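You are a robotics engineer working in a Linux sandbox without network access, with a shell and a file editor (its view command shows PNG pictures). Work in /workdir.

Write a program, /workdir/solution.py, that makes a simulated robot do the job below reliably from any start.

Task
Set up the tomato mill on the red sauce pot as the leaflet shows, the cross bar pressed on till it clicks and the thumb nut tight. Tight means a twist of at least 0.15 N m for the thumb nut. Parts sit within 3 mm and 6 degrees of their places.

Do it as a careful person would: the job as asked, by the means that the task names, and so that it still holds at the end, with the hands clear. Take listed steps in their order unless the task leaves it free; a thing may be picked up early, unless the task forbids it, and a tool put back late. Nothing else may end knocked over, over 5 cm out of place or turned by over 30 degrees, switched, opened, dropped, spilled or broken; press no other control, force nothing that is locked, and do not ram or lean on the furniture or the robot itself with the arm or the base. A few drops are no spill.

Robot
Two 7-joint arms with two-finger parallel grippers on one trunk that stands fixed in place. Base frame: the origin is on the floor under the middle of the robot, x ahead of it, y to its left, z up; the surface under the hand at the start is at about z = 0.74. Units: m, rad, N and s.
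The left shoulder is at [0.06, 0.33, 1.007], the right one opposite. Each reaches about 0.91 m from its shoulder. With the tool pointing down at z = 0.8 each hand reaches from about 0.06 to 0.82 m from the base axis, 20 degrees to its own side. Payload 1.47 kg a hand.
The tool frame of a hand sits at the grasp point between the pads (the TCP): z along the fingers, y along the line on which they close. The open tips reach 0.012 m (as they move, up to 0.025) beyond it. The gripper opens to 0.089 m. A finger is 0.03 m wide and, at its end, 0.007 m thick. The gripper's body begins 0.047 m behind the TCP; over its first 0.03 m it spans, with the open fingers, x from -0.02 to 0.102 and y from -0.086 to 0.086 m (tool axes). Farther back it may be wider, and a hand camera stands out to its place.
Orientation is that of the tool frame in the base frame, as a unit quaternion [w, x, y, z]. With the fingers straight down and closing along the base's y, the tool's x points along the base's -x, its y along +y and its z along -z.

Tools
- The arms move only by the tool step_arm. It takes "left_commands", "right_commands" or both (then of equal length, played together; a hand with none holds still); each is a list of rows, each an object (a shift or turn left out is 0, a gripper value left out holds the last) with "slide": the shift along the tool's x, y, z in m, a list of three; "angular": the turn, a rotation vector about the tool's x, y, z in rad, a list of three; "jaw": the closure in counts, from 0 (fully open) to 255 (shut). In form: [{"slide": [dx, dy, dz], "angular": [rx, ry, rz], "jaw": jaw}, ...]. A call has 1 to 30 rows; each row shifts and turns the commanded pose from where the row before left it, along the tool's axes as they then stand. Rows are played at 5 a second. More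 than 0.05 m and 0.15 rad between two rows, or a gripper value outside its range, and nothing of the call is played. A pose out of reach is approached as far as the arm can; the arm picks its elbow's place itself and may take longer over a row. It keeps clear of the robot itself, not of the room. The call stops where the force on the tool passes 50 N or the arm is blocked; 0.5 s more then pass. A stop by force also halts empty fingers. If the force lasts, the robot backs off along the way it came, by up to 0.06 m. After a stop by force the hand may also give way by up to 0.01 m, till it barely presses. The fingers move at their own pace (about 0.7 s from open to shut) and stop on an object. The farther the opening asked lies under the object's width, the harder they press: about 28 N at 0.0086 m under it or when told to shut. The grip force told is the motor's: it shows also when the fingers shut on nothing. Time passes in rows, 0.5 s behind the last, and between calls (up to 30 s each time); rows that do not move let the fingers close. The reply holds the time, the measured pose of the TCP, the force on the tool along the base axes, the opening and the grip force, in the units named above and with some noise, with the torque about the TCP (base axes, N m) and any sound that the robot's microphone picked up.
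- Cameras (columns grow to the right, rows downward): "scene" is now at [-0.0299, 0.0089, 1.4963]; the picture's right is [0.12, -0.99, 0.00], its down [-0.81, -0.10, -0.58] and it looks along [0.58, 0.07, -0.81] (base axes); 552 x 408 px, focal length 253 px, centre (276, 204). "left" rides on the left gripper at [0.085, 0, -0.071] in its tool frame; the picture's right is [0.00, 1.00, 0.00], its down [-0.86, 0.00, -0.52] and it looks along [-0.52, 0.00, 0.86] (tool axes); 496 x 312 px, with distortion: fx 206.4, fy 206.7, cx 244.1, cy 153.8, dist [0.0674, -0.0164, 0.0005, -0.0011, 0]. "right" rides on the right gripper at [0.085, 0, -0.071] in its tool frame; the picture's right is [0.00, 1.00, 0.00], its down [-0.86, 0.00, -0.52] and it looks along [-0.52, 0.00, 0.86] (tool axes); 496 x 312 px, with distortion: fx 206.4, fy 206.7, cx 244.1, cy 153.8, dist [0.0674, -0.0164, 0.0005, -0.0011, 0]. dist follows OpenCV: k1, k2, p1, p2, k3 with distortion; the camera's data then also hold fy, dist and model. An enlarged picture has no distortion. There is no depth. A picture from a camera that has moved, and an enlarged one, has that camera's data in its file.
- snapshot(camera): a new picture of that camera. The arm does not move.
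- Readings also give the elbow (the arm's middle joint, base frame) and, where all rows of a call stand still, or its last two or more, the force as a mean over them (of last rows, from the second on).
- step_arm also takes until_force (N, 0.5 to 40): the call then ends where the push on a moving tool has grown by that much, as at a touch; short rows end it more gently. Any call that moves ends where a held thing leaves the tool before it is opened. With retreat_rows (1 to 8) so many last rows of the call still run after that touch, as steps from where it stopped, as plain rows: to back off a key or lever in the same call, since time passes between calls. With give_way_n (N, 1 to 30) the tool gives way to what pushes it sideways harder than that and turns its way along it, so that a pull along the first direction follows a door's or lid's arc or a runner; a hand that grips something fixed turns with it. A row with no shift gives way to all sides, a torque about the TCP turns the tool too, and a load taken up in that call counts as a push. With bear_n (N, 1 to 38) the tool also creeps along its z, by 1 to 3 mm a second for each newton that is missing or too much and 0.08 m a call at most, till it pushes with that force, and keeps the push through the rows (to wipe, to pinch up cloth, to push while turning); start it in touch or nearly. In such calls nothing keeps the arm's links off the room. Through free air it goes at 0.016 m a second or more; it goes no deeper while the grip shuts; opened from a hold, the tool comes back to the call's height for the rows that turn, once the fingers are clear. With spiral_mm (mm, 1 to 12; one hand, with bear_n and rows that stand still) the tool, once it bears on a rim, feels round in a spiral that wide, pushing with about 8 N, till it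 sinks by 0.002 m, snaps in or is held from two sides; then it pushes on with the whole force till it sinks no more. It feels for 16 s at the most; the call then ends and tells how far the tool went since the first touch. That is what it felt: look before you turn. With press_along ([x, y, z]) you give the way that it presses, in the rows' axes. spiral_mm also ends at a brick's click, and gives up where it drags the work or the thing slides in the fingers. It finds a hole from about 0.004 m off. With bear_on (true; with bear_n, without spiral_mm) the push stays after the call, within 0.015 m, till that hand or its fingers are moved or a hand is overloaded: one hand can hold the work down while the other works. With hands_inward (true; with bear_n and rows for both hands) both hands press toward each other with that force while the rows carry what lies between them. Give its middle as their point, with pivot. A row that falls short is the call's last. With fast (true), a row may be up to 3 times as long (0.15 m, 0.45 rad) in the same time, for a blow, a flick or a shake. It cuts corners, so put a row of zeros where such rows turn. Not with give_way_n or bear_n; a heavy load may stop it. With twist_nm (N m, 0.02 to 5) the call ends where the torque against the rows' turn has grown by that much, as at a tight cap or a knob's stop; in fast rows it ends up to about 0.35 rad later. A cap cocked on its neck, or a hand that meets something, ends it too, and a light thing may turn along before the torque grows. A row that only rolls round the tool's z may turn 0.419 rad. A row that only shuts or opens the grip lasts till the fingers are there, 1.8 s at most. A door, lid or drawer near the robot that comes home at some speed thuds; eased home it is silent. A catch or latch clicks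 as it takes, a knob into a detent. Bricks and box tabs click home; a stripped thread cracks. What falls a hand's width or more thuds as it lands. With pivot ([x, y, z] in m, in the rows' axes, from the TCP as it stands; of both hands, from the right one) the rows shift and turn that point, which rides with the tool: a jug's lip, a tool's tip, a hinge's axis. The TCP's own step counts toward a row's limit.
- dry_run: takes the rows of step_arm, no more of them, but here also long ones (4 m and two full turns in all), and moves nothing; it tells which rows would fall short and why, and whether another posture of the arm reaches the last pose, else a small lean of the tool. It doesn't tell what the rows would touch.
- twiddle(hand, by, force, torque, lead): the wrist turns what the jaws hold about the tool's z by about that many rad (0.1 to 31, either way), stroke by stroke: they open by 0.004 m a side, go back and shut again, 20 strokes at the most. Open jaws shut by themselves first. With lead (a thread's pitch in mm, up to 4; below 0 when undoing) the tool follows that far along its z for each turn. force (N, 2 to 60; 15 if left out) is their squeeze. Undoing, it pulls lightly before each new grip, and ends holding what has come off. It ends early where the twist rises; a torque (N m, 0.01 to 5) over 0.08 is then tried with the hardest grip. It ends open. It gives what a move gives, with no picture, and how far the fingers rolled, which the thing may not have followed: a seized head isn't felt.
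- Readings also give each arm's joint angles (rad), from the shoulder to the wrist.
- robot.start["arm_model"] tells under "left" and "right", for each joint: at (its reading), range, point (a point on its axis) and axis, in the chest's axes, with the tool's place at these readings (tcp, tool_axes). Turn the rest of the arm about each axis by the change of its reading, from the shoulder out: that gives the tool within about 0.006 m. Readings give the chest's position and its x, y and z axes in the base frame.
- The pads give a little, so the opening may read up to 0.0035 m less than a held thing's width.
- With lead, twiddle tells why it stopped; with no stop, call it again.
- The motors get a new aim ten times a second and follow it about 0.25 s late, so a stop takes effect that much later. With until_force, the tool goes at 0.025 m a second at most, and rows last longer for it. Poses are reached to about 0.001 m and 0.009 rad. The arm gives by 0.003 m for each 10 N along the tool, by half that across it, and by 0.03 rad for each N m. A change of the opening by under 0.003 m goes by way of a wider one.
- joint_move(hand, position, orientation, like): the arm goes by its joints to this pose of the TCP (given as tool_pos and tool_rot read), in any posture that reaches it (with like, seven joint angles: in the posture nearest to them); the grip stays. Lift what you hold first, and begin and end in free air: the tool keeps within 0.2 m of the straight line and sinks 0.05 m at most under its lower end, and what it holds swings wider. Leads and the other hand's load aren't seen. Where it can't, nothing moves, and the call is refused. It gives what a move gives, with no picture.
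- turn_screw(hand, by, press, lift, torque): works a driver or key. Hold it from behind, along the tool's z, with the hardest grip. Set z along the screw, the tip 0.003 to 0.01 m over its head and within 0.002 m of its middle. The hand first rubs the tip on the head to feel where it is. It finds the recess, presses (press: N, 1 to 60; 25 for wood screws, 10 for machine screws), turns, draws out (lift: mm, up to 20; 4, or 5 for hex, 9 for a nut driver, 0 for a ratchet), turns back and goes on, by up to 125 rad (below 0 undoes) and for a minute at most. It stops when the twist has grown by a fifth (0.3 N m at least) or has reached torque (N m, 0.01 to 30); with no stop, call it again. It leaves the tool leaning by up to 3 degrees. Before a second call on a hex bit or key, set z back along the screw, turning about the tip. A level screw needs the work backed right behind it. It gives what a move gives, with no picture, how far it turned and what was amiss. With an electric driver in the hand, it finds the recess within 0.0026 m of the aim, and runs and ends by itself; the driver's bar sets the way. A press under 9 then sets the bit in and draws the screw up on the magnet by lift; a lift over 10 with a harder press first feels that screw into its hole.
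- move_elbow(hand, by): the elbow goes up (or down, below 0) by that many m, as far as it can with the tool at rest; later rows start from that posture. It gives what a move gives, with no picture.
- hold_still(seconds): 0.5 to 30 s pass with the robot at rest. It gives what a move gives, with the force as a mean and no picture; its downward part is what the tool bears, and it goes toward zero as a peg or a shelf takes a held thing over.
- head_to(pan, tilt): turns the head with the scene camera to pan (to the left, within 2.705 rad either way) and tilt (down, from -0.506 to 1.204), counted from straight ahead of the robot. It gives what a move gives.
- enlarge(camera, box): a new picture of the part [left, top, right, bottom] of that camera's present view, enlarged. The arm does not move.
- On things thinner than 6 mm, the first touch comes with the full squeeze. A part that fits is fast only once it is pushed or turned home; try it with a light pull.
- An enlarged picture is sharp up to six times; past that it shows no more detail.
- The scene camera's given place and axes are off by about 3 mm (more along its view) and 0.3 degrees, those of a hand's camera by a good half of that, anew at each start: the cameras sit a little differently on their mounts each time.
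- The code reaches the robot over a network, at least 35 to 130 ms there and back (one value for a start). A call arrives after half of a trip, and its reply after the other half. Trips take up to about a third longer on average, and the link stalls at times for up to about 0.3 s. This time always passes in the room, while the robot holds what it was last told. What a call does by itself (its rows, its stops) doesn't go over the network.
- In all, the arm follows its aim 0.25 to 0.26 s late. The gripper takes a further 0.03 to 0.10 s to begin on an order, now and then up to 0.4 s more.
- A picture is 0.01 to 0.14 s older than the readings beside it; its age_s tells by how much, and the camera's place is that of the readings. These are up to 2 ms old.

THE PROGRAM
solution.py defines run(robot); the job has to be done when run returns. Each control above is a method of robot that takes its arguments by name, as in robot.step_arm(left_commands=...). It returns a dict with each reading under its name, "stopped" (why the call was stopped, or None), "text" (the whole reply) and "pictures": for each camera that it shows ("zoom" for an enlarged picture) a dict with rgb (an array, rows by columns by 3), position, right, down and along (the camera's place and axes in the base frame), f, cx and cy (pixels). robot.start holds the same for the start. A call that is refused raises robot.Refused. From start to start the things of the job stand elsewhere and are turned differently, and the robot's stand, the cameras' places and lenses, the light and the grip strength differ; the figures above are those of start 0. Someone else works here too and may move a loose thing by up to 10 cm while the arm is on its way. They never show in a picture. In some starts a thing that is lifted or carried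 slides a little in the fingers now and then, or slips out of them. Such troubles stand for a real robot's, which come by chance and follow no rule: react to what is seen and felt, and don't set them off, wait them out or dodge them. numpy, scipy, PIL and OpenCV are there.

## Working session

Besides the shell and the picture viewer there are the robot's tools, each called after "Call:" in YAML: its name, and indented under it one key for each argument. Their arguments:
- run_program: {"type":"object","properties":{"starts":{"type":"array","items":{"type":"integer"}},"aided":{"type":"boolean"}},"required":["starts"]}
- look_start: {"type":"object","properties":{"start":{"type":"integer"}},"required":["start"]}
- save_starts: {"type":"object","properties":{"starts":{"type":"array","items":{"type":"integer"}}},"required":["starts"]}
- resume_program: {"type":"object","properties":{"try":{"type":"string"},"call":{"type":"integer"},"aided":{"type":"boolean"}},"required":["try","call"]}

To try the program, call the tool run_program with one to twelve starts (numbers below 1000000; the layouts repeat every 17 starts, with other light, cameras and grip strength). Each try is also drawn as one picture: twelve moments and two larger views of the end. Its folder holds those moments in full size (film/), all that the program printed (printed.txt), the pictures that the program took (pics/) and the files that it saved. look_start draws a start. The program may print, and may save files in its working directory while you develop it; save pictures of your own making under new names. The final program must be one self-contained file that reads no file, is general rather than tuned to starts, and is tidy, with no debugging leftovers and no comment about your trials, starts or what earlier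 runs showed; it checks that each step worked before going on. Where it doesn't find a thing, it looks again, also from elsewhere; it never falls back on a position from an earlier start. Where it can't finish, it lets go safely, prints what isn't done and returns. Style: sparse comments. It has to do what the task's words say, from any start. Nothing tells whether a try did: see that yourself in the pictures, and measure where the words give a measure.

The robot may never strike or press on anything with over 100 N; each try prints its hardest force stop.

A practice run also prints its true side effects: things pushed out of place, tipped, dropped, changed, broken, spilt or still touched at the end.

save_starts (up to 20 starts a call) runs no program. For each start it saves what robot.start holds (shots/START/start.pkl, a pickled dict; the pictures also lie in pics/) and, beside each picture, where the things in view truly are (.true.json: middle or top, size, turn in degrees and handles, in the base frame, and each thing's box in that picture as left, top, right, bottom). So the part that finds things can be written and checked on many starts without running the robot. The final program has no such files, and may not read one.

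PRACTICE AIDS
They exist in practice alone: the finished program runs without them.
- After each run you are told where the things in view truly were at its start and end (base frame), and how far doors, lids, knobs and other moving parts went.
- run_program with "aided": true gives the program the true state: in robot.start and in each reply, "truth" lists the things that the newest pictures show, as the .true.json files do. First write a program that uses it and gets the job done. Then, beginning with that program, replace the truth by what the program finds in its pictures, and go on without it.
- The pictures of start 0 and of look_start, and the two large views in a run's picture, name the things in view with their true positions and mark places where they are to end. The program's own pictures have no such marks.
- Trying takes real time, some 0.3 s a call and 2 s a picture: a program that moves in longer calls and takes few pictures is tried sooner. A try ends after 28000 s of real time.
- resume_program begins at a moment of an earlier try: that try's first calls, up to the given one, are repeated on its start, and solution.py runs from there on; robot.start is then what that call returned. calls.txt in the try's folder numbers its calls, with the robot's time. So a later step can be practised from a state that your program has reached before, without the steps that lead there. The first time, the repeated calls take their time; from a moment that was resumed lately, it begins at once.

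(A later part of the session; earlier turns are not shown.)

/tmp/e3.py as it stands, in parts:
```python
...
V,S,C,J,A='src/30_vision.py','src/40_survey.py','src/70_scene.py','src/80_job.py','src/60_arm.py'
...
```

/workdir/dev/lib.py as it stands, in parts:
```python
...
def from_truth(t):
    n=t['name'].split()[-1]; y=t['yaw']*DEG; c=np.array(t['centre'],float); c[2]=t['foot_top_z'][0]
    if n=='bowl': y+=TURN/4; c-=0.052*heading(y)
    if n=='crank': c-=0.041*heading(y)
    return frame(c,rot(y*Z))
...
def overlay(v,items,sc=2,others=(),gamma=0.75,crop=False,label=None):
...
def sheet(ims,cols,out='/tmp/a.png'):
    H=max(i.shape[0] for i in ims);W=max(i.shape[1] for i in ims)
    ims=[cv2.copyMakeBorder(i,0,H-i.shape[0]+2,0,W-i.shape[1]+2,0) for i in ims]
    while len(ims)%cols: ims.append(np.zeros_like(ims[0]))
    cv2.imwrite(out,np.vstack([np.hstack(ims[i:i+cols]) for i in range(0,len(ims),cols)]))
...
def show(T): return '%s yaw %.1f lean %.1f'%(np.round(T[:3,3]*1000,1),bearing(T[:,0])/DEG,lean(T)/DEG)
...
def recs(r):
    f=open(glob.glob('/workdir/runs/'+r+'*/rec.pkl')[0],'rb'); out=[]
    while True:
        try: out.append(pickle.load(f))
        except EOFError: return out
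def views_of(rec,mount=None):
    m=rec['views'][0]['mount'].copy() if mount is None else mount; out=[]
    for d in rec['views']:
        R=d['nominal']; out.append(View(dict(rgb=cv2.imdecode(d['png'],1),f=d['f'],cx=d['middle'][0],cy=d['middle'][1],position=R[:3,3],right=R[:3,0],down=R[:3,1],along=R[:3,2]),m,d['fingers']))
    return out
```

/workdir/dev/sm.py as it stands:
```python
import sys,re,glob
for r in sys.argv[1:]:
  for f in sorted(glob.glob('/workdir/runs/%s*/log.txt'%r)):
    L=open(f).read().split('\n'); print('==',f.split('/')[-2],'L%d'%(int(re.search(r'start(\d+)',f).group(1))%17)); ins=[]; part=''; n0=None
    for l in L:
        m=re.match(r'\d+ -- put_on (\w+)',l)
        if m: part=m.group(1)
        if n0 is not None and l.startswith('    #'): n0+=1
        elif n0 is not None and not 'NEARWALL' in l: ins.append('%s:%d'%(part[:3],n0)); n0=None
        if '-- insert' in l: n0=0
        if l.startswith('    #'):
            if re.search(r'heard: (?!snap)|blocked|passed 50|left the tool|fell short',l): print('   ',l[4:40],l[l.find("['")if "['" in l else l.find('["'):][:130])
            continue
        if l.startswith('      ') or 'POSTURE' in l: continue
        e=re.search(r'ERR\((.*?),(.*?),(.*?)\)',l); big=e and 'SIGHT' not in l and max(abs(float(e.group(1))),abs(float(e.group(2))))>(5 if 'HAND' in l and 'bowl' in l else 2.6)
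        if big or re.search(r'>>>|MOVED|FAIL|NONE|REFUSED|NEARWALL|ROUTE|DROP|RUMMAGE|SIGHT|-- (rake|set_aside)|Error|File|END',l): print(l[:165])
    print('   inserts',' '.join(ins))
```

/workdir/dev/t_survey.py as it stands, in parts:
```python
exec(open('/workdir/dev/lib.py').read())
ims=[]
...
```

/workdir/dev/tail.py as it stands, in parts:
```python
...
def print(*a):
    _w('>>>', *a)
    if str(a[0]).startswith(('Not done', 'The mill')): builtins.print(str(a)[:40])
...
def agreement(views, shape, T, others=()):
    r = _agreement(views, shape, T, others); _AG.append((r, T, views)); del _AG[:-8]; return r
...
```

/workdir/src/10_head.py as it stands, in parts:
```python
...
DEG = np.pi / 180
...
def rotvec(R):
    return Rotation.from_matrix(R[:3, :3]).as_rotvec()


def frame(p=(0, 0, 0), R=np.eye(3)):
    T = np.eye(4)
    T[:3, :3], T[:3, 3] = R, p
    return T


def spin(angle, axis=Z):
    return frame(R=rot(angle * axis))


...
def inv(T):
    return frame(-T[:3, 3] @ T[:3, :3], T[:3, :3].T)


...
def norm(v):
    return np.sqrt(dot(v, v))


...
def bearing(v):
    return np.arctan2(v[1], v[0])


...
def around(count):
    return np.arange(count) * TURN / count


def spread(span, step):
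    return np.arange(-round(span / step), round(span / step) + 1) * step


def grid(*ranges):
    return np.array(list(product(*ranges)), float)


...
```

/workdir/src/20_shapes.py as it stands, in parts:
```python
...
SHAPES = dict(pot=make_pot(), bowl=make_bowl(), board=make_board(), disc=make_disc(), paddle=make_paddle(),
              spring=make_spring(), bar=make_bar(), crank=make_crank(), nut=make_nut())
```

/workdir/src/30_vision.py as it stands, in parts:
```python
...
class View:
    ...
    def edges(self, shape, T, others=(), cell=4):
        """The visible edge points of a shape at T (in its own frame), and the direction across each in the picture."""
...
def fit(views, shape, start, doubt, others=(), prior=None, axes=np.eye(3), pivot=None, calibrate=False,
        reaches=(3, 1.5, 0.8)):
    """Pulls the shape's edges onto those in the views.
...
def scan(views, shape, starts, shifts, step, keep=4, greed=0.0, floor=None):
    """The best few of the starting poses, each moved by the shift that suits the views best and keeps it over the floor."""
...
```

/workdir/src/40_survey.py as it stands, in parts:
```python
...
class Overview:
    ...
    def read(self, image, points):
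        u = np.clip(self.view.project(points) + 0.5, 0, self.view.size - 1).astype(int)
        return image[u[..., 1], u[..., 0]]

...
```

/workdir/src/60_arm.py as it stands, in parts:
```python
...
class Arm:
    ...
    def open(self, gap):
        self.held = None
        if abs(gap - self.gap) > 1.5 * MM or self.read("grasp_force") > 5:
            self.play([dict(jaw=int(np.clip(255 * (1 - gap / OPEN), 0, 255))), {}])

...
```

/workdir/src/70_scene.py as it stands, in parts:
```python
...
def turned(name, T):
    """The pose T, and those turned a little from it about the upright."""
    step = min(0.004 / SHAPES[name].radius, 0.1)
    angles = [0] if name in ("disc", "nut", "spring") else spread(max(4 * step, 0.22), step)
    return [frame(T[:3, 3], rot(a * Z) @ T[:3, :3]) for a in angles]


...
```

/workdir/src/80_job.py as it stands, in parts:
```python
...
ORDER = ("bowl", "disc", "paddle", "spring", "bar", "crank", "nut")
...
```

```bash
cd /workdir; cat > dev/t_base.py <<'E'
exec(open('/workdir/dev/lib.py').read())
out=[]
for r in sorted(glob.glob('/workdir/runs/03[67]_*/rec.pkl')):
    run=r.split('/')[-2]; R=recs(run); last=None
    for i,rec in enumerate(R):
        if rec['kind']=='hand': last=rec
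        if rec['kind']!='BASE' or rec['name']!='bowl' or 'bowl' not in rec['truth'] or last['name'] not in ('bar','crank','nut'): continue
        T=from_truth(rec['truth']['bowl']); T=frame(T[:3,3]*[1,1,0]+0.804*Z,T[:3,:3]); flip=T[:3,0]@rec['T'][:3,0]<0
        views=views_of(rec); sh=SHAPES['bowl']
        fitted=ORDER=("disc","paddle","spring","bar","crank","nut"); fitted=ORDER[:ORDER.index(last['name'])]
        others=[(SHAPES[last['name']],rec['tool']@inv(last['tool'])@last['T'])]+[(SHAPES[p],rec['things'][p]) for p in fitted if p in rec['things']]
        if flip: T=T@spin(np.pi)
        res=[]
        for a in (0,-6,-4,4,6):
            P=fit(views,sh,T@spin(a*DEG),[0.005,0.005,0.0003,0.002,0.002,0.1],others); res.append('%5.1f:%.2f'%(rotvec(P@inv(T))[2]/DEG,agreement(views,sh,P,others)[0]))
        print(run,i,last['name'],'F'*int(flip),*res,flush=True)
E
export OMP_NUM_THREADS=1 OPENBLAS_NUM_THREADS=1; timeout 500 python3 dev/t_base.py | head -70
```

```text
037_start204 43 bar    0.2:0.80  -5.7:0.66  -4.4:0.66   4.4:0.65   6.5:0.67
037_start204 55 bar    0.3:0.81  -5.4:0.67  -4.4:0.67   4.5:0.67   6.7:0.67
037_start204 63 crank    0.3:0.77  -5.5:0.62  -4.5:0.61   4.4:0.62   6.6:0.62
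037_start204 71 nut    0.4:0.77  -5.5:0.64  -4.3:0.65   4.5:0.65   6.5:0.64
037_start205 39 bar   -0.5:0.83  -6.5:0.69  -2.9:0.72   4.9:0.70   5.8:0.71
037_start205 47 crank   -0.3:0.81  -6.1:0.73  -3.5:0.76   3.5:0.73   7.4:0.71
037_start206 39 bar    0.6:0.83  -5.5:0.69  -4.2:0.71   4.6:0.70   6.9:0.71
037_start206 47 crank    0.4:0.77  -5.4:0.63  -4.0:0.65   4.6:0.63   6.4:0.64
037_start206 55 nut    0.4:0.82  -6.7:0.65  -4.0:0.64   4.4:0.66   6.5:0.65
037_start208 51 bar    0.5:0.83  -5.6:0.65  -4.2:0.67   4.6:0.69   6.9:0.67
037_start208 59 crank    0.4:0.79  -6.5:0.61  -4.2:0.64   4.7:0.64   6.8:0.64
037_start208 67 nut    0.1:0.75  -4.9:0.65  -3.3:0.67   3.3:0.70   7.1:0.66
037_start209 49 bar   -0.1:0.83  -6.7:0.68  -4.7:0.68   4.1:0.68   6.5:0.65
037_start209 57 crank   -0.4:0.73  -6.1:0.64  -3.5:0.68   3.2:0.67   6.4:0.64
037_start209 65 nut   -0.3:0.78  -6.1:0.67  -3.0:0.70   4.0:0.66   5.4:0.67
037_start210 58 bar   -0.4:0.79  -5.3:0.66  -5.0:0.66   3.5:0.65   6.2:0.63
037_start210 75 crank   -0.4:0.76  -5.3:0.63  -4.9:0.62   3.5:0.62   6.2:0.58
037_start210 83 nut   -0.3:0.80  -5.3:0.69  -3.0:0.70   3.4:0.68   5.9:0.67
037_start211 50 bar   -0.0:0.82  -5.9:0.69  -4.9:0.69   3.8:0.69   6.2:0.70
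037_start212 45 bar    0.2:0.62  -6.0:0.50  -4.2:0.51   4.6:0.51   6.5:0.52
037_start212 55 crank    0.3:0.78  -5.6:0.65  -2.3:0.70   3.0:0.73   5.9:0.71
037_start212 63 nut    0.1:0.58  -5.7:0.45  -4.9:0.48   3.9:0.46   6.0:0.46
037_start213 43 bar    0.5:0.85  -5.2:0.69  -4.3:0.71   4.5:0.70   6.7:0.70
037_start213 78 crank    0.6:0.78  -7.0:0.68  -3.9:0.70   3.0:0.68   4.3:0.66
037_start213 86 nut    0.4:0.80  -5.8:0.63  -3.3:0.60   4.3:0.62   5.5:0.60
037_start215 43 bar F  -0.4:0.65  -6.5:0.67  -5.7:0.66   3.9:0.66   5.8:0.66
037_start215 46 bar F  -0.3:0.65  -6.2:0.68  -4.0:0.66   4.0:0.66   5.9:0.63
037_start215 55 bar    0.1:0.80  -6.5:0.65  -4.5:0.68   4.2:0.67   7.3:0.65
037_start215 58 bar    0.1:0.79  -6.3:0.65  -4.5:0.68   4.2:0.66   7.4:0.65
037_start215 66 crank    0.3:0.76  -5.3:0.66  -2.8:0.66   4.7:0.65   6.6:0.63
037_start215 74 nut   -0.1:0.74  -6.3:0.68  -3.0:0.72   3.5:0.73   6.0:0.71
037_start49 39 bar   -0.2:0.64  -6.3:0.49  -5.1:0.51   3.8:0.49   5.9:0.51
037_start49 42 bar    0.2:0.81  -5.8:0.67  -4.5:0.70   4.3:0.68   6.4:0.69
037_start49 51 bar    0.1:0.78  -6.0:0.64  -4.7:0.65   4.1:0.64   6.1:0.64
037_start49 61 crank    0.1:0.79  -5.8:0.63  -4.5:0.66   4.2:0.65   6.4:0.65
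037_start49 69 nut    0.2:0.58  -6.8:0.53  -4.4:0.52   4.6:0.58   4.7:0.58
```

```bash
cd /workdir; cat > /tmp/t.py <<'E'
exec(open('/workdir/dev/lib.py').read())
rec=recs('037_start215')[9]; views=views_of(rec); sh=SHAPES['bowl']; print(rec['name'],show(rec['guess']),show(rec['T']))
others=[(SHAPES['pot'],rec['things']['pot'])]
for a in (0,180):
    P=fit(views,sh,rec['T']@spin(a*DEG),[0.005,0.005,0.0003,0.002,0.002,0.1],others); print(a,agreement(views,sh,P,others),[len(v.edges(sh,P,others)[0]) for v in views])
v0=views_of(rec,np.zeros(6))
shifts = grid(spread(0.021, 0.003), spread(0.021, 0.003), [0, 0.004, 0.008, 0.012])
g=rec['guess']; 
for T in scan(v0,sh,turned('bowl',g)+[g@spin(a) for a in around(120)],shifts,0.003,8): print(show(T))
sheet([overlay(v,[(sh,rec['T'])],1,others) for v in views],2)
E
rm -f /tmp/a.png; python3 /tmp/t.py
```

```text
bowl [546.6  32.  804. ] yaw -175.9 lean 0.4 [546.7  31.7 804. ] yaw 4.1 lean 0.1
0 [0.8491 0.6996 0.7462 0.7497] [495, 573, 543, 465]
180 [0.8841 0.7597 0.7945 0.7624] [535, 619, 604, 498]
[546.6  29.  808. ] yaw -175.9 lean 0.4
[546.6  29.  808. ] yaw -175.9 lean 0.4
[546.6  32.  804. ] yaw -174.4 lean 0.4
[546.6  32.  804. ] yaw 4.1 lean 0.4
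[546.6  32.  804. ] yaw -177.4 lean 0.4
[546.6  32.  804. ] yaw 1.1 lean 0.4
[546.6  32.  804. ] yaw -1.9 lean 0.4
[546.6  32.  804. ] yaw -172.9 lean 0.4
```

View /tmp/a.png

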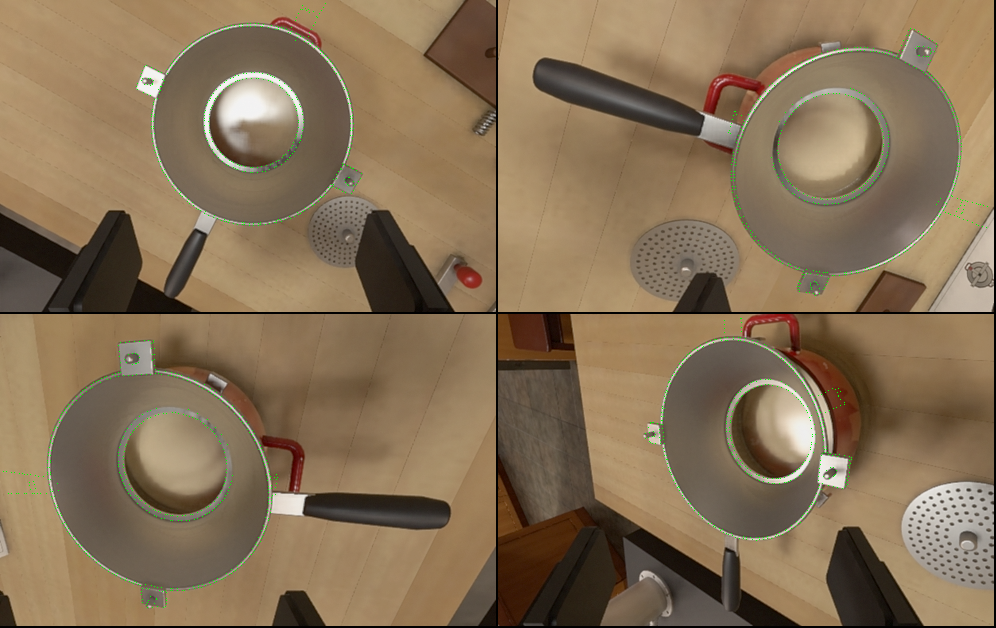

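```bash
cd /workdir; f=runs/037_start212/log.txt; n=$(grep -n 'met something' $f | head -1 | cut -d: -f1); sed -n "$((n-8)),$((n+40))p" $f | cut -c1-250 | grep -v joint_move; python3 dev/sm.py 037_start207 | head -20
```

```text
231 MATCH#25 spring ok [0.44 0.64] (582.4,-304.6,748.3) y6.3 l90.7 ERR(-0.7,-2.0,2.7) dy0.0 tilt90 cpu1 
231 PLAN spring  tilt 44 pitch 45 yaw -84 gap 31 q [ 0.42  0.55  0.    1.83 -0.8   1.19  2.35] cpu0
    #148 step_arm r t234.2 p[619.7, -313.5, 842.6] F[-0.2, 0.1, -1.2] M[-0.02, 0.01, 0.0] gap 31.3 q3 -0.02 
    #151 step_arm r t236.9 p[577.5, -259.2, 819.8] F[-0.5, -0.7, -0.1] M[-0.01, -0.01, -0.04] gap 31.3 q3 -0.03 
    #152 step_arm r t240.2 p[581.8, -297.5, 779.5] F[0.3, -1.0, -0.2] M[-0.03, 0.02, 0.0] gap 31.3 q3 -0.07 ["stopped in row 14 (right hand): the force on the tool changed by as much as was asked; the commanded pose now lies on the row's line, as far
240 GRASP#26 spring the hand met something on its way to the spring [0.44 0.63 0.45] (586.1,-337.4,747.8) y-173.7 l89.6 ERR(-0.8,-1.9,2.9) dy0.0 tilt90 gap 31.3
240 >>> setback: the hand met something on its way to the spring
240 -- back_off call 152
    #153 step_arm r t244.4 p[582.4, -297.7, 911.8] F[0.3, -1.1, 0.4] M[0.03, 0.03, 0.02] gap 31.3 q3 -0.06 
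244 -- back_off call 153
244 -- install spring call 153
249 MATCH#27 spring ok [0.5  0.61] (586.8,-336.9,746.4) y-173.6 l89.1 ERR(-0.2,-1.4,1.7) dy0.0 tilt90 cpu1 
249 HOLDS spring False 0 cpu0
249 HOLDS spring True 0 cpu1
249 HOLDS spring True 0 cpu1
249 -- rake spring call 157
249 >>> setback: the spring lies where the hand cannot get at it
249 -- back_off call 157
    #158 step_arm r t256.0 p[619.8, -319.7, 972.3] F[0.3, 0.2, -0.3] M[0.05, 0.01, -0.01] gap 31.3 q3 -0.03 
256 -- back_off call 158
256 -- install spring call 158
    #160 head_to r t260.3 p[299.8, -310.1, 1300.1] F[0.0, -0.5, 0.3] M[0.01, 0.02, -0.03] gap 31.3 q3 0.00 
259 SIGHT#28 spring ['(583.3,-296.5,748.0) y5.1 l89.6ERR(-0.1,5.9,3.1) dy0.0 tilt90'] cpu1
270 MATCH#29 spring ok [0.41 0.51] (586.2,-335.8,749.5) y-175.0 l92.6 ERR(-0.3,-0.3,2.9) dy0.0 tilt90 cpu1 
270 PLAN spring  tilt 49 pitch 45 yaw -100 gap 31 q [ 0.46  0.46  0.    2.02 -1.    1.1   2.74] cpu0
    #176 step_arm r t275.3 p[555.0, -255.9, 819.7] F[0.3, 0.7, -0.1] M[-0.02, 0.01, -0.02] gap 31.3 q3 -0.02 
    #177 step_arm r t278.8 p[575.4, -307.0, 774.8] F[0.5, 0.0, -0.2] M[-0.03, -0.01, 0.01] gap 31.3 q3 -0.09 
    #178 step_arm r t280.0 p[575.4, -307.0, 774.8] F[-0.4, -0.3, 0.4] M[0.0, 0.01, -0.02] gap 16.7 q3 -0.09 
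280 GRASP#30 spring ok [0.39 0.55 0.49] (586.4,-336.0,749.8) y-172.8 l92.5 ERR(-0.8,-0.6,3.3) dy0.0 tilt90 gap 16.7
    #179 step_arm r t281.9 p[575.0, -305.8, 804.6] F[-0.4, -0.3, 0.0] M[0.01, -0.01, 0.0] gap 16.7 q3 -0.08 
282 HAND#31 spring ok [0.49, 0.46, 0.46, 0.44] d [ 0.3 -0.1 -0.1] [0.  0.9 0. ] (586.0,-335.2,780.2) y-173.0 l93.4 ERR(-0.1,-0.8,3.2) dy0.0 tilt91 cpu0
282 -- put_on spring call 180
292 BASE#32 bowl ok [0.8] (557.5,80.3,803.6) y178.8 l0.2 ERR(-0.7,0.2,-0.5) dy-0.2 tilt0 gap 16.7
292 HAND#33 spring ok [0.54, 0.54, 0.52, 0.54] d [-0.   0.2  0. ] [-0.1  0.  -0.1] (559.5,79.8,976.8) y-123.3 l0.2 ERR(0.5,-0.4,0.6) dy0.0 tilt176 cpu0
    #186 step_arm r t293.3 p[577.7, 59.4, 1005.7] F[0.7, 0.3, 0.0] M[-0.02, 0.01, -0.02] gap 16.7 q3 0.03 
    #187 step_arm r t295.1 p[577.6, 59.9, 984.9] F[-0.7, 0.3, 0.7] M[-0.01, 0.01, -0.04] gap 16.7 q3 0.02 
295 HAND#34 spring ok [0.56, 0.54, 0.49, 0.65] d [-1.4  0.3 -1.3] [-0.4 -4.4  0.1] (558.2,80.8,959.1) y-123.2 l4.6 ERR(0.0,-1.2,2.4) dy0.0 tilt176 cpu0
== 037_start207 L3
106 DROP bowl mill [-50.   8.  20.]
110 >>> setback: the bowl was let fall
120 SIGHT#8 bowl [] cpu5
138 RUMMAGE#9 bowl 3753 [0.08 0.12 0.24] (718.7,11.4,857.6) y109.6 l23.1 ERR(291.4,-89.6,195.9) dy-72.4 tilt41 cpu126
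173 RUMMAGE#10 bowl 729 [0.1 0.1] (761.1,-28.1,894.7) y93.2 l53.0 ERR(297.8,-105.3,145.2) dy-88.8 tilt41 cpu56
173 MATCH#11 bowl FAIL [0.11 0.09] (761.4,-29.6,894.8) y92.9 l53.9 ERR(298.0,-106.3,142.4) dy-89.1 tilt41 cpu1 
173 >>> the bowl is not where it was expected: looking further
213 SIGHT#12 bowl [] cpu12
213 >>> setback: the bowl is nowhere to be seen
237 SIGHT#14 bowl [] cpu5
255 RUMMAGE#15 bowl 3753 [0.07 0.1  0.16] (790.0,28.2,903.7) y51.5 l46.9 ERR(331.6,-48.9,212.5) dy-130.5 tilt41 cpu120
290 RUMMAGE#16 bowl 729 [0.18 0.2 ] (860.2,48.8,956.0) y-70.2 l63.1 ERR(381.5,-51.9,264.1) dy107.8 tilt41 cpu47
290 MATCH#17 bowl FAIL [0.17 0.2 ] (860.3,48.7,955.8) y-70.1 l63.1 ERR(381.7,-52.0,263.8) dy107.9 tilt41 cpu1 
290 >>> the bowl is not where it was expected: looking further
330 SIGHT#18 bowl [] cpu7
330 >>> setback: the bowl is nowhere to be seen
350 SIGHT#20 bowl [] cpu5
367 RUMMAGE#21 bowl 3752 [0.09 0.14 0.12] (586.2,61.1,786.6) y-88.7 l1.5 ERR(144.3,-40.7,146.3) dy89.3 tilt41 cpu122
402 RUMMAGE#22 bowl 729 [0.28 0.11] (602.4,52.7,849.9) y-171.4 l163.1 ERR(148.3,-45.7,106.2) dy6.6 tilt41 cpu40
```

```bash
cd /workdir; cat src/50_room.py
```

```text
# ---------------------------------------------------------------- reach and clearance

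OPEN = 0.0889
TIP = 0.0245
PAD = 0.0155
LINK = 0.05
SWIVELS = (0, 0.35, 0.7, 1.0)
CORNERS = grid((0, 1), (0, 1), (0, 1))


def hand_boxes(gap):
    """One half of the gripper as boxes in its tool frame, pad first; the other half is its mirror image in y."""
    g, tip = gap / 2 / MM, 25 - 13 * (gap / OPEN) ** 2.6
    return np.array([[(-15.5, g, tip - 40), (15.5, g + 7.5, tip)], [(-11, g + 5, -25), (11, g + 16, tip - 8)],
                     [(-20, g, -33), (20, g + 32, -20)], [(-20, g, -70), (20, min(g + 51, 87), -33)],
                     [(-37, 0, -150), (37, 53, -45)], [(70, 0, -100), (115, 20, -55)],
                     [(30, 0, -130), (90, 20, -80)], [(-60, 0, -125), (0, 25, -78)]]) * MM


def hand_corners(gap):
    boxes = hand_boxes(gap)
    half = boxes[:, :1] + CORNERS * (boxes[:, 1:] - boxes[:, :1])
    return np.hstack([half, half * [1, -1, 1]])


def hand_gaps(tool, gap, cloud):
    """How near each of the gripper's boxes comes to the points."""
    x, y, z = place(inv(tool), cloud[norm(cloud - place(tool, -0.06 * Z)) < 0.18]).T
    low, high = hand_boxes(gap).swapaxes(0, 1)[..., None]
    squares = sum((v - v.clip(low[:, i], high[:, i])) ** 2 for i, v in enumerate((x, abs(y), z)))
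    return np.sqrt(squares.min(1, initial=1))


def finger_faces(gap):
    sides = np.array([(0, 1, 3, 2), (4, 5, 7, 6), (0, 1, 5, 4), (2, 3, 7, 6), (0, 2, 6, 4), (1, 3, 7, 5)])
    return hand_corners(gap)[:3].reshape(-1, 8, 3)[:, np.vstack([sides[:, :3], sides[:, [0, 2, 3]]])].reshape(-1, 3, 3)


class Chain:
    """The kinematics of one arm, for many postures at once."""

    def __init__(self, start, side):
        model, chest = start["arm_model"][side], np.array(start["chest position"])
        self.zero, self.limits = np.array(model["at"]), np.array(model["range"])
        self.points, self.axes = model["point"] + chest, unit(np.array(model["axis"]))
        self.tool = frame(model["tcp"] + chest, Rotation.from_matrix(np.transpose(model["tool_axes"])).as_matrix())
        self.shoulder = self.points[0]

    def forward(self, q):
        """The tool's poses, and the joints' places and axes."""
        T, points, axes = np.tile(np.eye(4), (len(q), 1, 1)), [], []
        for point, axis, angle in zip(self.points, self.axes, (q - self.zero).T):
            points.append(T[:, :3, :3] @ point + T[:, :3, 3])
            axes.append(T[:, :3, :3] @ axis)
            R = Rotation.from_rotvec(np.outer(angle, axis)).as_matrix()
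            T[:, :3, :3] = T[:, :3, :3] @ R
            T[:, :3, 3] = points[-1] - T[:, :3, :3] @ point
        return T @ self.tool, np.stack(points, 1), np.stack(axes, 1)

    def solve(self, poses, swivel):
        """Joint angles for the poses, with the third joint at swivel, and which of them are good."""
        sense, free = np.sign(self.axes[0, 2]), [0, 1, 3, 4, 5, 6]
        azimuth = bearing((poses[:, :3, 3] - 0.25 * poses[:, :3, 2] - self.shoulder).T)
        roll = np.arctan2(poses[:, 1, 0] + poses[:, 0, 1], poses[:, 0, 0] - poses[:, 1, 1]) - azimuth
        q = np.tile([0, 0.2, swivel, 1.6, 0, 1.2, 0], (len(poses), 1))
        q[:, 0], q[:, 6] = sense * azimuth, -sense * roll
        busy = np.arange(len(poses))
        for _ in range(25):
            T, points, axes = self.forward(q[busy])
            turn = Rotation.from_matrix(poses[busy, :3, :3] @ T[:, :3, :3].swapaxes(1, 2)).as_rotvec()
            miss = np.c_[poses[busy, :3, 3] - T[:, :3, 3], 0.3 * turn]
            J = np.concatenate([np.cross(axes, T[:, None, :3, 3] - points), 0.3 * axes], 2)[:, free]
            step = np.linalg.solve(J @ J.swapaxes(1, 2) + 1e-4 * np.eye(6), J @ miss[..., None])[..., 0]
            q[busy[:, None], free] += step * 0.5 / np.maximum(abs(step).max(1, keepdims=True), 0.5)
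            busy = busy[norm(miss) > 0.3 * MM]
            if not len(busy):
                break
        q[:, 6] = wrap(q[:, 6])
        good = (q > self.limits[:, 0] + 0.08).all(1) & (q < self.limits[:, 1] - 0.08).all(1) & (q[:, 3] > 0.45)
        good[busy] = False
        return q, good

    def links(self, q):
        """The middles of balls of radius LINK that cover the arm, with the housings that stand out from its joints."""
        T, P, A = self.forward(q)
        return np.stack([P[:, 2], *(P[:, 3] - d * A[:, 3] for d in (0, 0.04, 0.08)),
                         *(P[:, 5] - d * A[:, 4] for d in (0, 0.1, 0.15, 0.2)), P[:, 5] - 0.068 * A[:, 5],
                         P[:, 5] - 0.045 * A[:, 5] - 0.06 * A[:, 4],
                         *(P[:, 6] - d * T[:, :3, 2] for d in (0, 0.06, 0.12))], 1)


def strain(gaps, least, ample):
    """A cost that is nothing where the gaps are ample, and prohibitive where one is under the least."""
    return (ramp(gaps, ample, least) ** 2 + (gaps < least) * (100 + (least - gaps) / MM)).sum(-1)


class Obstacles:
    """The table, the wall on the right and a cloud of points, with the cost of coming near them."""

    LEAST = np.array([1, 1, 3, 4, 4, 4, 4, 4]) * MM
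    AMPLE = np.array([5, 6, 15, 20, 20, 20, 20, 20]) * MM

    def __init__(self, wall, cloud):
        self.wall, self.cloud, self.tree = wall, cloud, cKDTree(cloud, 40, balanced_tree=False)

    def gaps(self, points, within=0.1):
        nearest = self.tree.query(points, eps=0.1, distance_upper_bound=within)[0]
        return np.minimum(nearest, np.minimum(points[..., 1] - self.wall, points[..., 2] - TABLE))

    def of_links(self, links):
        gaps = np.minimum(self.gaps(links), links[..., 1] - self.wall - 0.012)
        return strain(gaps.min(-1, keepdims=True) - LINK, 0.005, 0.04)

    def to_hand(self, tool, gap):
        corners = place(tool, hand_corners(gap)).min(1)
        return np.minimum(hand_gaps(tool, gap, self.cloud), np.minimum(corners[:, 1] - self.wall, corners[:, 2] - TABLE))

    def of_hand(self, tool, gap, care=0.0):
        return strain(self.to_hand(tool, gap), self.LEAST + care / 3, self.AMPLE + care)

    def room(self, points, above=TABLE):
        """How far the points are, seen from above, from all that stands higher than that."""
        return cKDTree(self.cloud[self.cloud[:, 2] > above, :2]).query(points[..., :2])[0]


# ---------------------------------------------------------------- ways to hold the parts

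# Where the pads pinch a part, how thick it is there and how far beyond that the tips reach (mm),
# and how much the hand may pitch about the closing line when the part is to be fitted (degrees).
PINCHES = dict(disc=((0, 0, 13), 14, 8, 30), paddle=((0, 0, 82), 9.8, 12, 45), spring=((0, 0, 22), 17, 6.5, 60),
               bar=((0, 0, 4), 24, 3, 0), crank=((8, 0, 6), 22, 4.5, 15), nut=((0, 0, 12), 25.8, 7.5, 30),
               bowl=((87.5, 0, 63), 4.3, 14, 30), pot=((88, 0, 95), 5.3, 14, 30))


def aliases(name, T):
    """The poses that cannot be told from T and matter for the grip."""
    if name in ("spring", "bar"):
        return [T, T @ frame(2 * SHAPES[name].centre[2] * Z, rot(np.pi * Y))]
    return [T]


def pinches(name, T, makeshift):
    """Frames on the part with z along the fingers and y across the pads, each with a cost and the thickness there."""
    spot, width = np.array(PINCHES[name][0]) * MM, PINCHES[name][1] * MM
    level = bearing(T[2]) + around(24)
    straight = frame(spot, pointing(0))
    if name == "bowl":
        wall = frame(spot, rot(25 * DEG * Y) @ pointing(TURN / 4))
        angles = (28, -28, 180, 45, -45, 150, -150)
        return [(0.5 * (abs(a) > 30), spin(a * DEG) @ wall @ spin(flip), width) for a in angles for flip in around(2)]
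    if name == "pot":
        wall = frame(spot, pointing(TURN / 4))
        return [(0, spin(a) @ wall @ spin(flip), width) for a in around(24) if abs(np.sin(a)) > 0.6 for flip in around(2)]
    if name in ("bar", "crank"):
        sites = [(0, straight, width)]
        if makeshift:
            offsets = (0.03, -0.03, 0.06, -0.06, 0.085, -0.085) if name == "bar" else (0.025, 0.042)
            sites += [(20 * abs(x), shifted(straight, x * X), width) for x in offsets]
            sites += [(cost + 2, site @ spin(a, X), 2 * spot[2]) for cost, site, _ in sites for a in (TURN / 4, -TURN / 4)]
        knob = [(0.5, frame([0.08, 0, 0.036], pointing(a)), 0.026) for a in level] if makeshift and name == "crank" else []
        return [(cost + 0.1 * flip * (name == "crank"), site @ spin(flip), thickness)
                for cost, site, thickness in sites for flip in around(2)] + knob
    drops = (0, 0.003, 0.006) if name == "spring" and lean(T) > 1 else (0,)
    sites = [(50 * drop, spin(a) @ frame(-drop * Z) @ straight, width) for a in level for drop in drops]
    if makeshift and name in ("nut", "spring"):
        middle = SHAPES[name].centre
        sites += [(4, frame(middle) @ spin(level[0]) @ spin(a, X), 2 * middle[2]) for a in (TURN / 4, -TURN / 4)]
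    return sites


def grips(name, T, makeshift=False):
    """Tool poses for picking up the part at T, each with its cost and the thickness gripped.

    A makeshift grip only has to do for setting the part down elsewhere. In the mill, where room is short, more are tried.
    """
    _, _, reach, most = PINCHES[name]
    floor = place(T, SHAPES[name].hull)[:, 2].min() + 1.8 * MM
    askew, step, sides = (0.75, 7.5, (0, -0.006, 0.006, -0.011, 0.011)) if makeshift and aloft(name, T) else (0.45, 15, (0,))
    found = []
    for (cost, site, width), pitch in product(pinches(name, T, makeshift), spread(150, step)):
        P = T @ site @ spin(pitch * DEG, Y)
        down = unit(-P[2, :3] * [1, 0, 1])
        bite = min(reach * MM, P[2, 3] - floor - abs(P[2, 1]) * (width / 2 + 0.012))
        if (makeshift or abs(pitch) <= most) and -P[2, 2] > 0.3 and abs(P[2, 1]) < askew and bite > 1.2 * MM:
            # The pads' lowest corner goes that far under the pinch.
            for side in sides:
                across = PAD * np.clip(1.2 * down[0], -0.85, 0.85) + side
                corner = np.array([across, 0, TIP]) + (PAD - abs(across)) * abs(down[0]) * down
                if abs(across) < 0.86 * PAD:
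                    awkward = (pitch / 30) ** 2 + 3 * P[2, 1] ** 2 + 100 * abs(side)
                    found.append((cost + min(awkward, 4 + 0.2 * awkward), P @ frame(bite * down - corner), width))
    return found
```

```bash
cd /workdir; cat > /tmp/t.py <<'E'
exec(open('/workdir/dev/lib.py').read())
from scipy.spatial import ConvexHull
sh=SHAPES['bowl']; H=ConvexHull(sh.hull); P=sh.hull[H.simplices]; A=norm(np.cross(P[:,1]-P[:,0],P[:,2]-P[:,0]))/2
for i in np.argsort(-A)[:14]:
    n=H.equations[i,:3]; print('%.0f cm2 tilt %.1f toward %.1f'%(A[i]*1e4,np.arccos(-n[2])/DEG,bearing(n)/DEG),np.round(P[i]*1000).astype(int).tolist())
R=recs('037_start207')
for i in (8,12): print(R[i]['truth']['bowl'], R[i]['kind'])
v=views_of(R[8])[0]; cv2.imwrite('/tmp/a.png',cv2.resize(v.rgb[...,::-1],None,fx=0.8,fy=0.8))
E
rm -f /tmp/a.png; python3 /tmp/t.py
```

```text
198 cm2 tilt 175.4 toward 10.6 [[-1, 106, 93], [190, -2, 80], [0, -101, 96]]
99 cm2 tilt 170.2 toward 175.5 [[-1, 106, 93], [-95, 10, 79], [0, -101, 96]]
53 cm2 tilt 83.0 toward 61.3 [[201, 8, 69], [12, 113, 79], [47, 87, 29]]
52 cm2 tilt 83.0 toward -61.3 [[201, -8, 68], [47, -87, 29], [12, -113, 79]]
41 cm2 tilt 38.2 toward -47.0 [[41, -44, 0], [56, -81, 29], [201, -5, 63]]
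40 cm2 tilt 38.3 toward 47.1 [[39, 46, 0], [56, 81, 29], [201, 3, 62]]
30 cm2 tilt 0.1 toward -94.5 [[51, -33, 0], [57, 19, 0], [-60, 8, 0]]
29 cm2 tilt 65.6 toward 133.7 [[-65, 70, 78], [-39, 46, 1], [-98, 8, 30]]
28 cm2 tilt 65.0 toward -133.6 [[-64, -71, 77], [-41, -44, 2], [-98, -8, 29]]
26 cm2 tilt 23.3 toward 0.8 [[59, -14, 1], [57, 19, 0], [201, 1, 62]]
25 cm2 tilt 64.9 toward -127.8 [[-41, -44, 2], [-59, -75, 78], [-12, -113, 79]]
25 cm2 tilt 56.1 toward -100.3 [[42, -88, 29], [-9, -60, 1], [-12, -113, 79]]
24 cm2 tilt 56.0 toward 100.1 [[-12, 113, 78], [-7, 60, 0], [42, 88, 29]]
24 cm2 tilt 65.4 toward 128.0 [[-39, 46, 1], [-12, 113, 78], [-56, 77, 77]]
{'name': 'mill bowl', 'centre': [0.391, 0.1, 0.797], 'size': [0.226, 0.301, 0.097], 'yaw': 92.0, 'tilt': 41, 'foot_top_z': [0.639, 0.955]} sight
{'name': 'mill bowl', 'centre': [0.391, 0.1, 0.797], 'size': [0.226, 0.301, 0.097], 'yaw': 92.0, 'tilt': 41, 'foot_top_z': [0.639, 0.955]} sight
```

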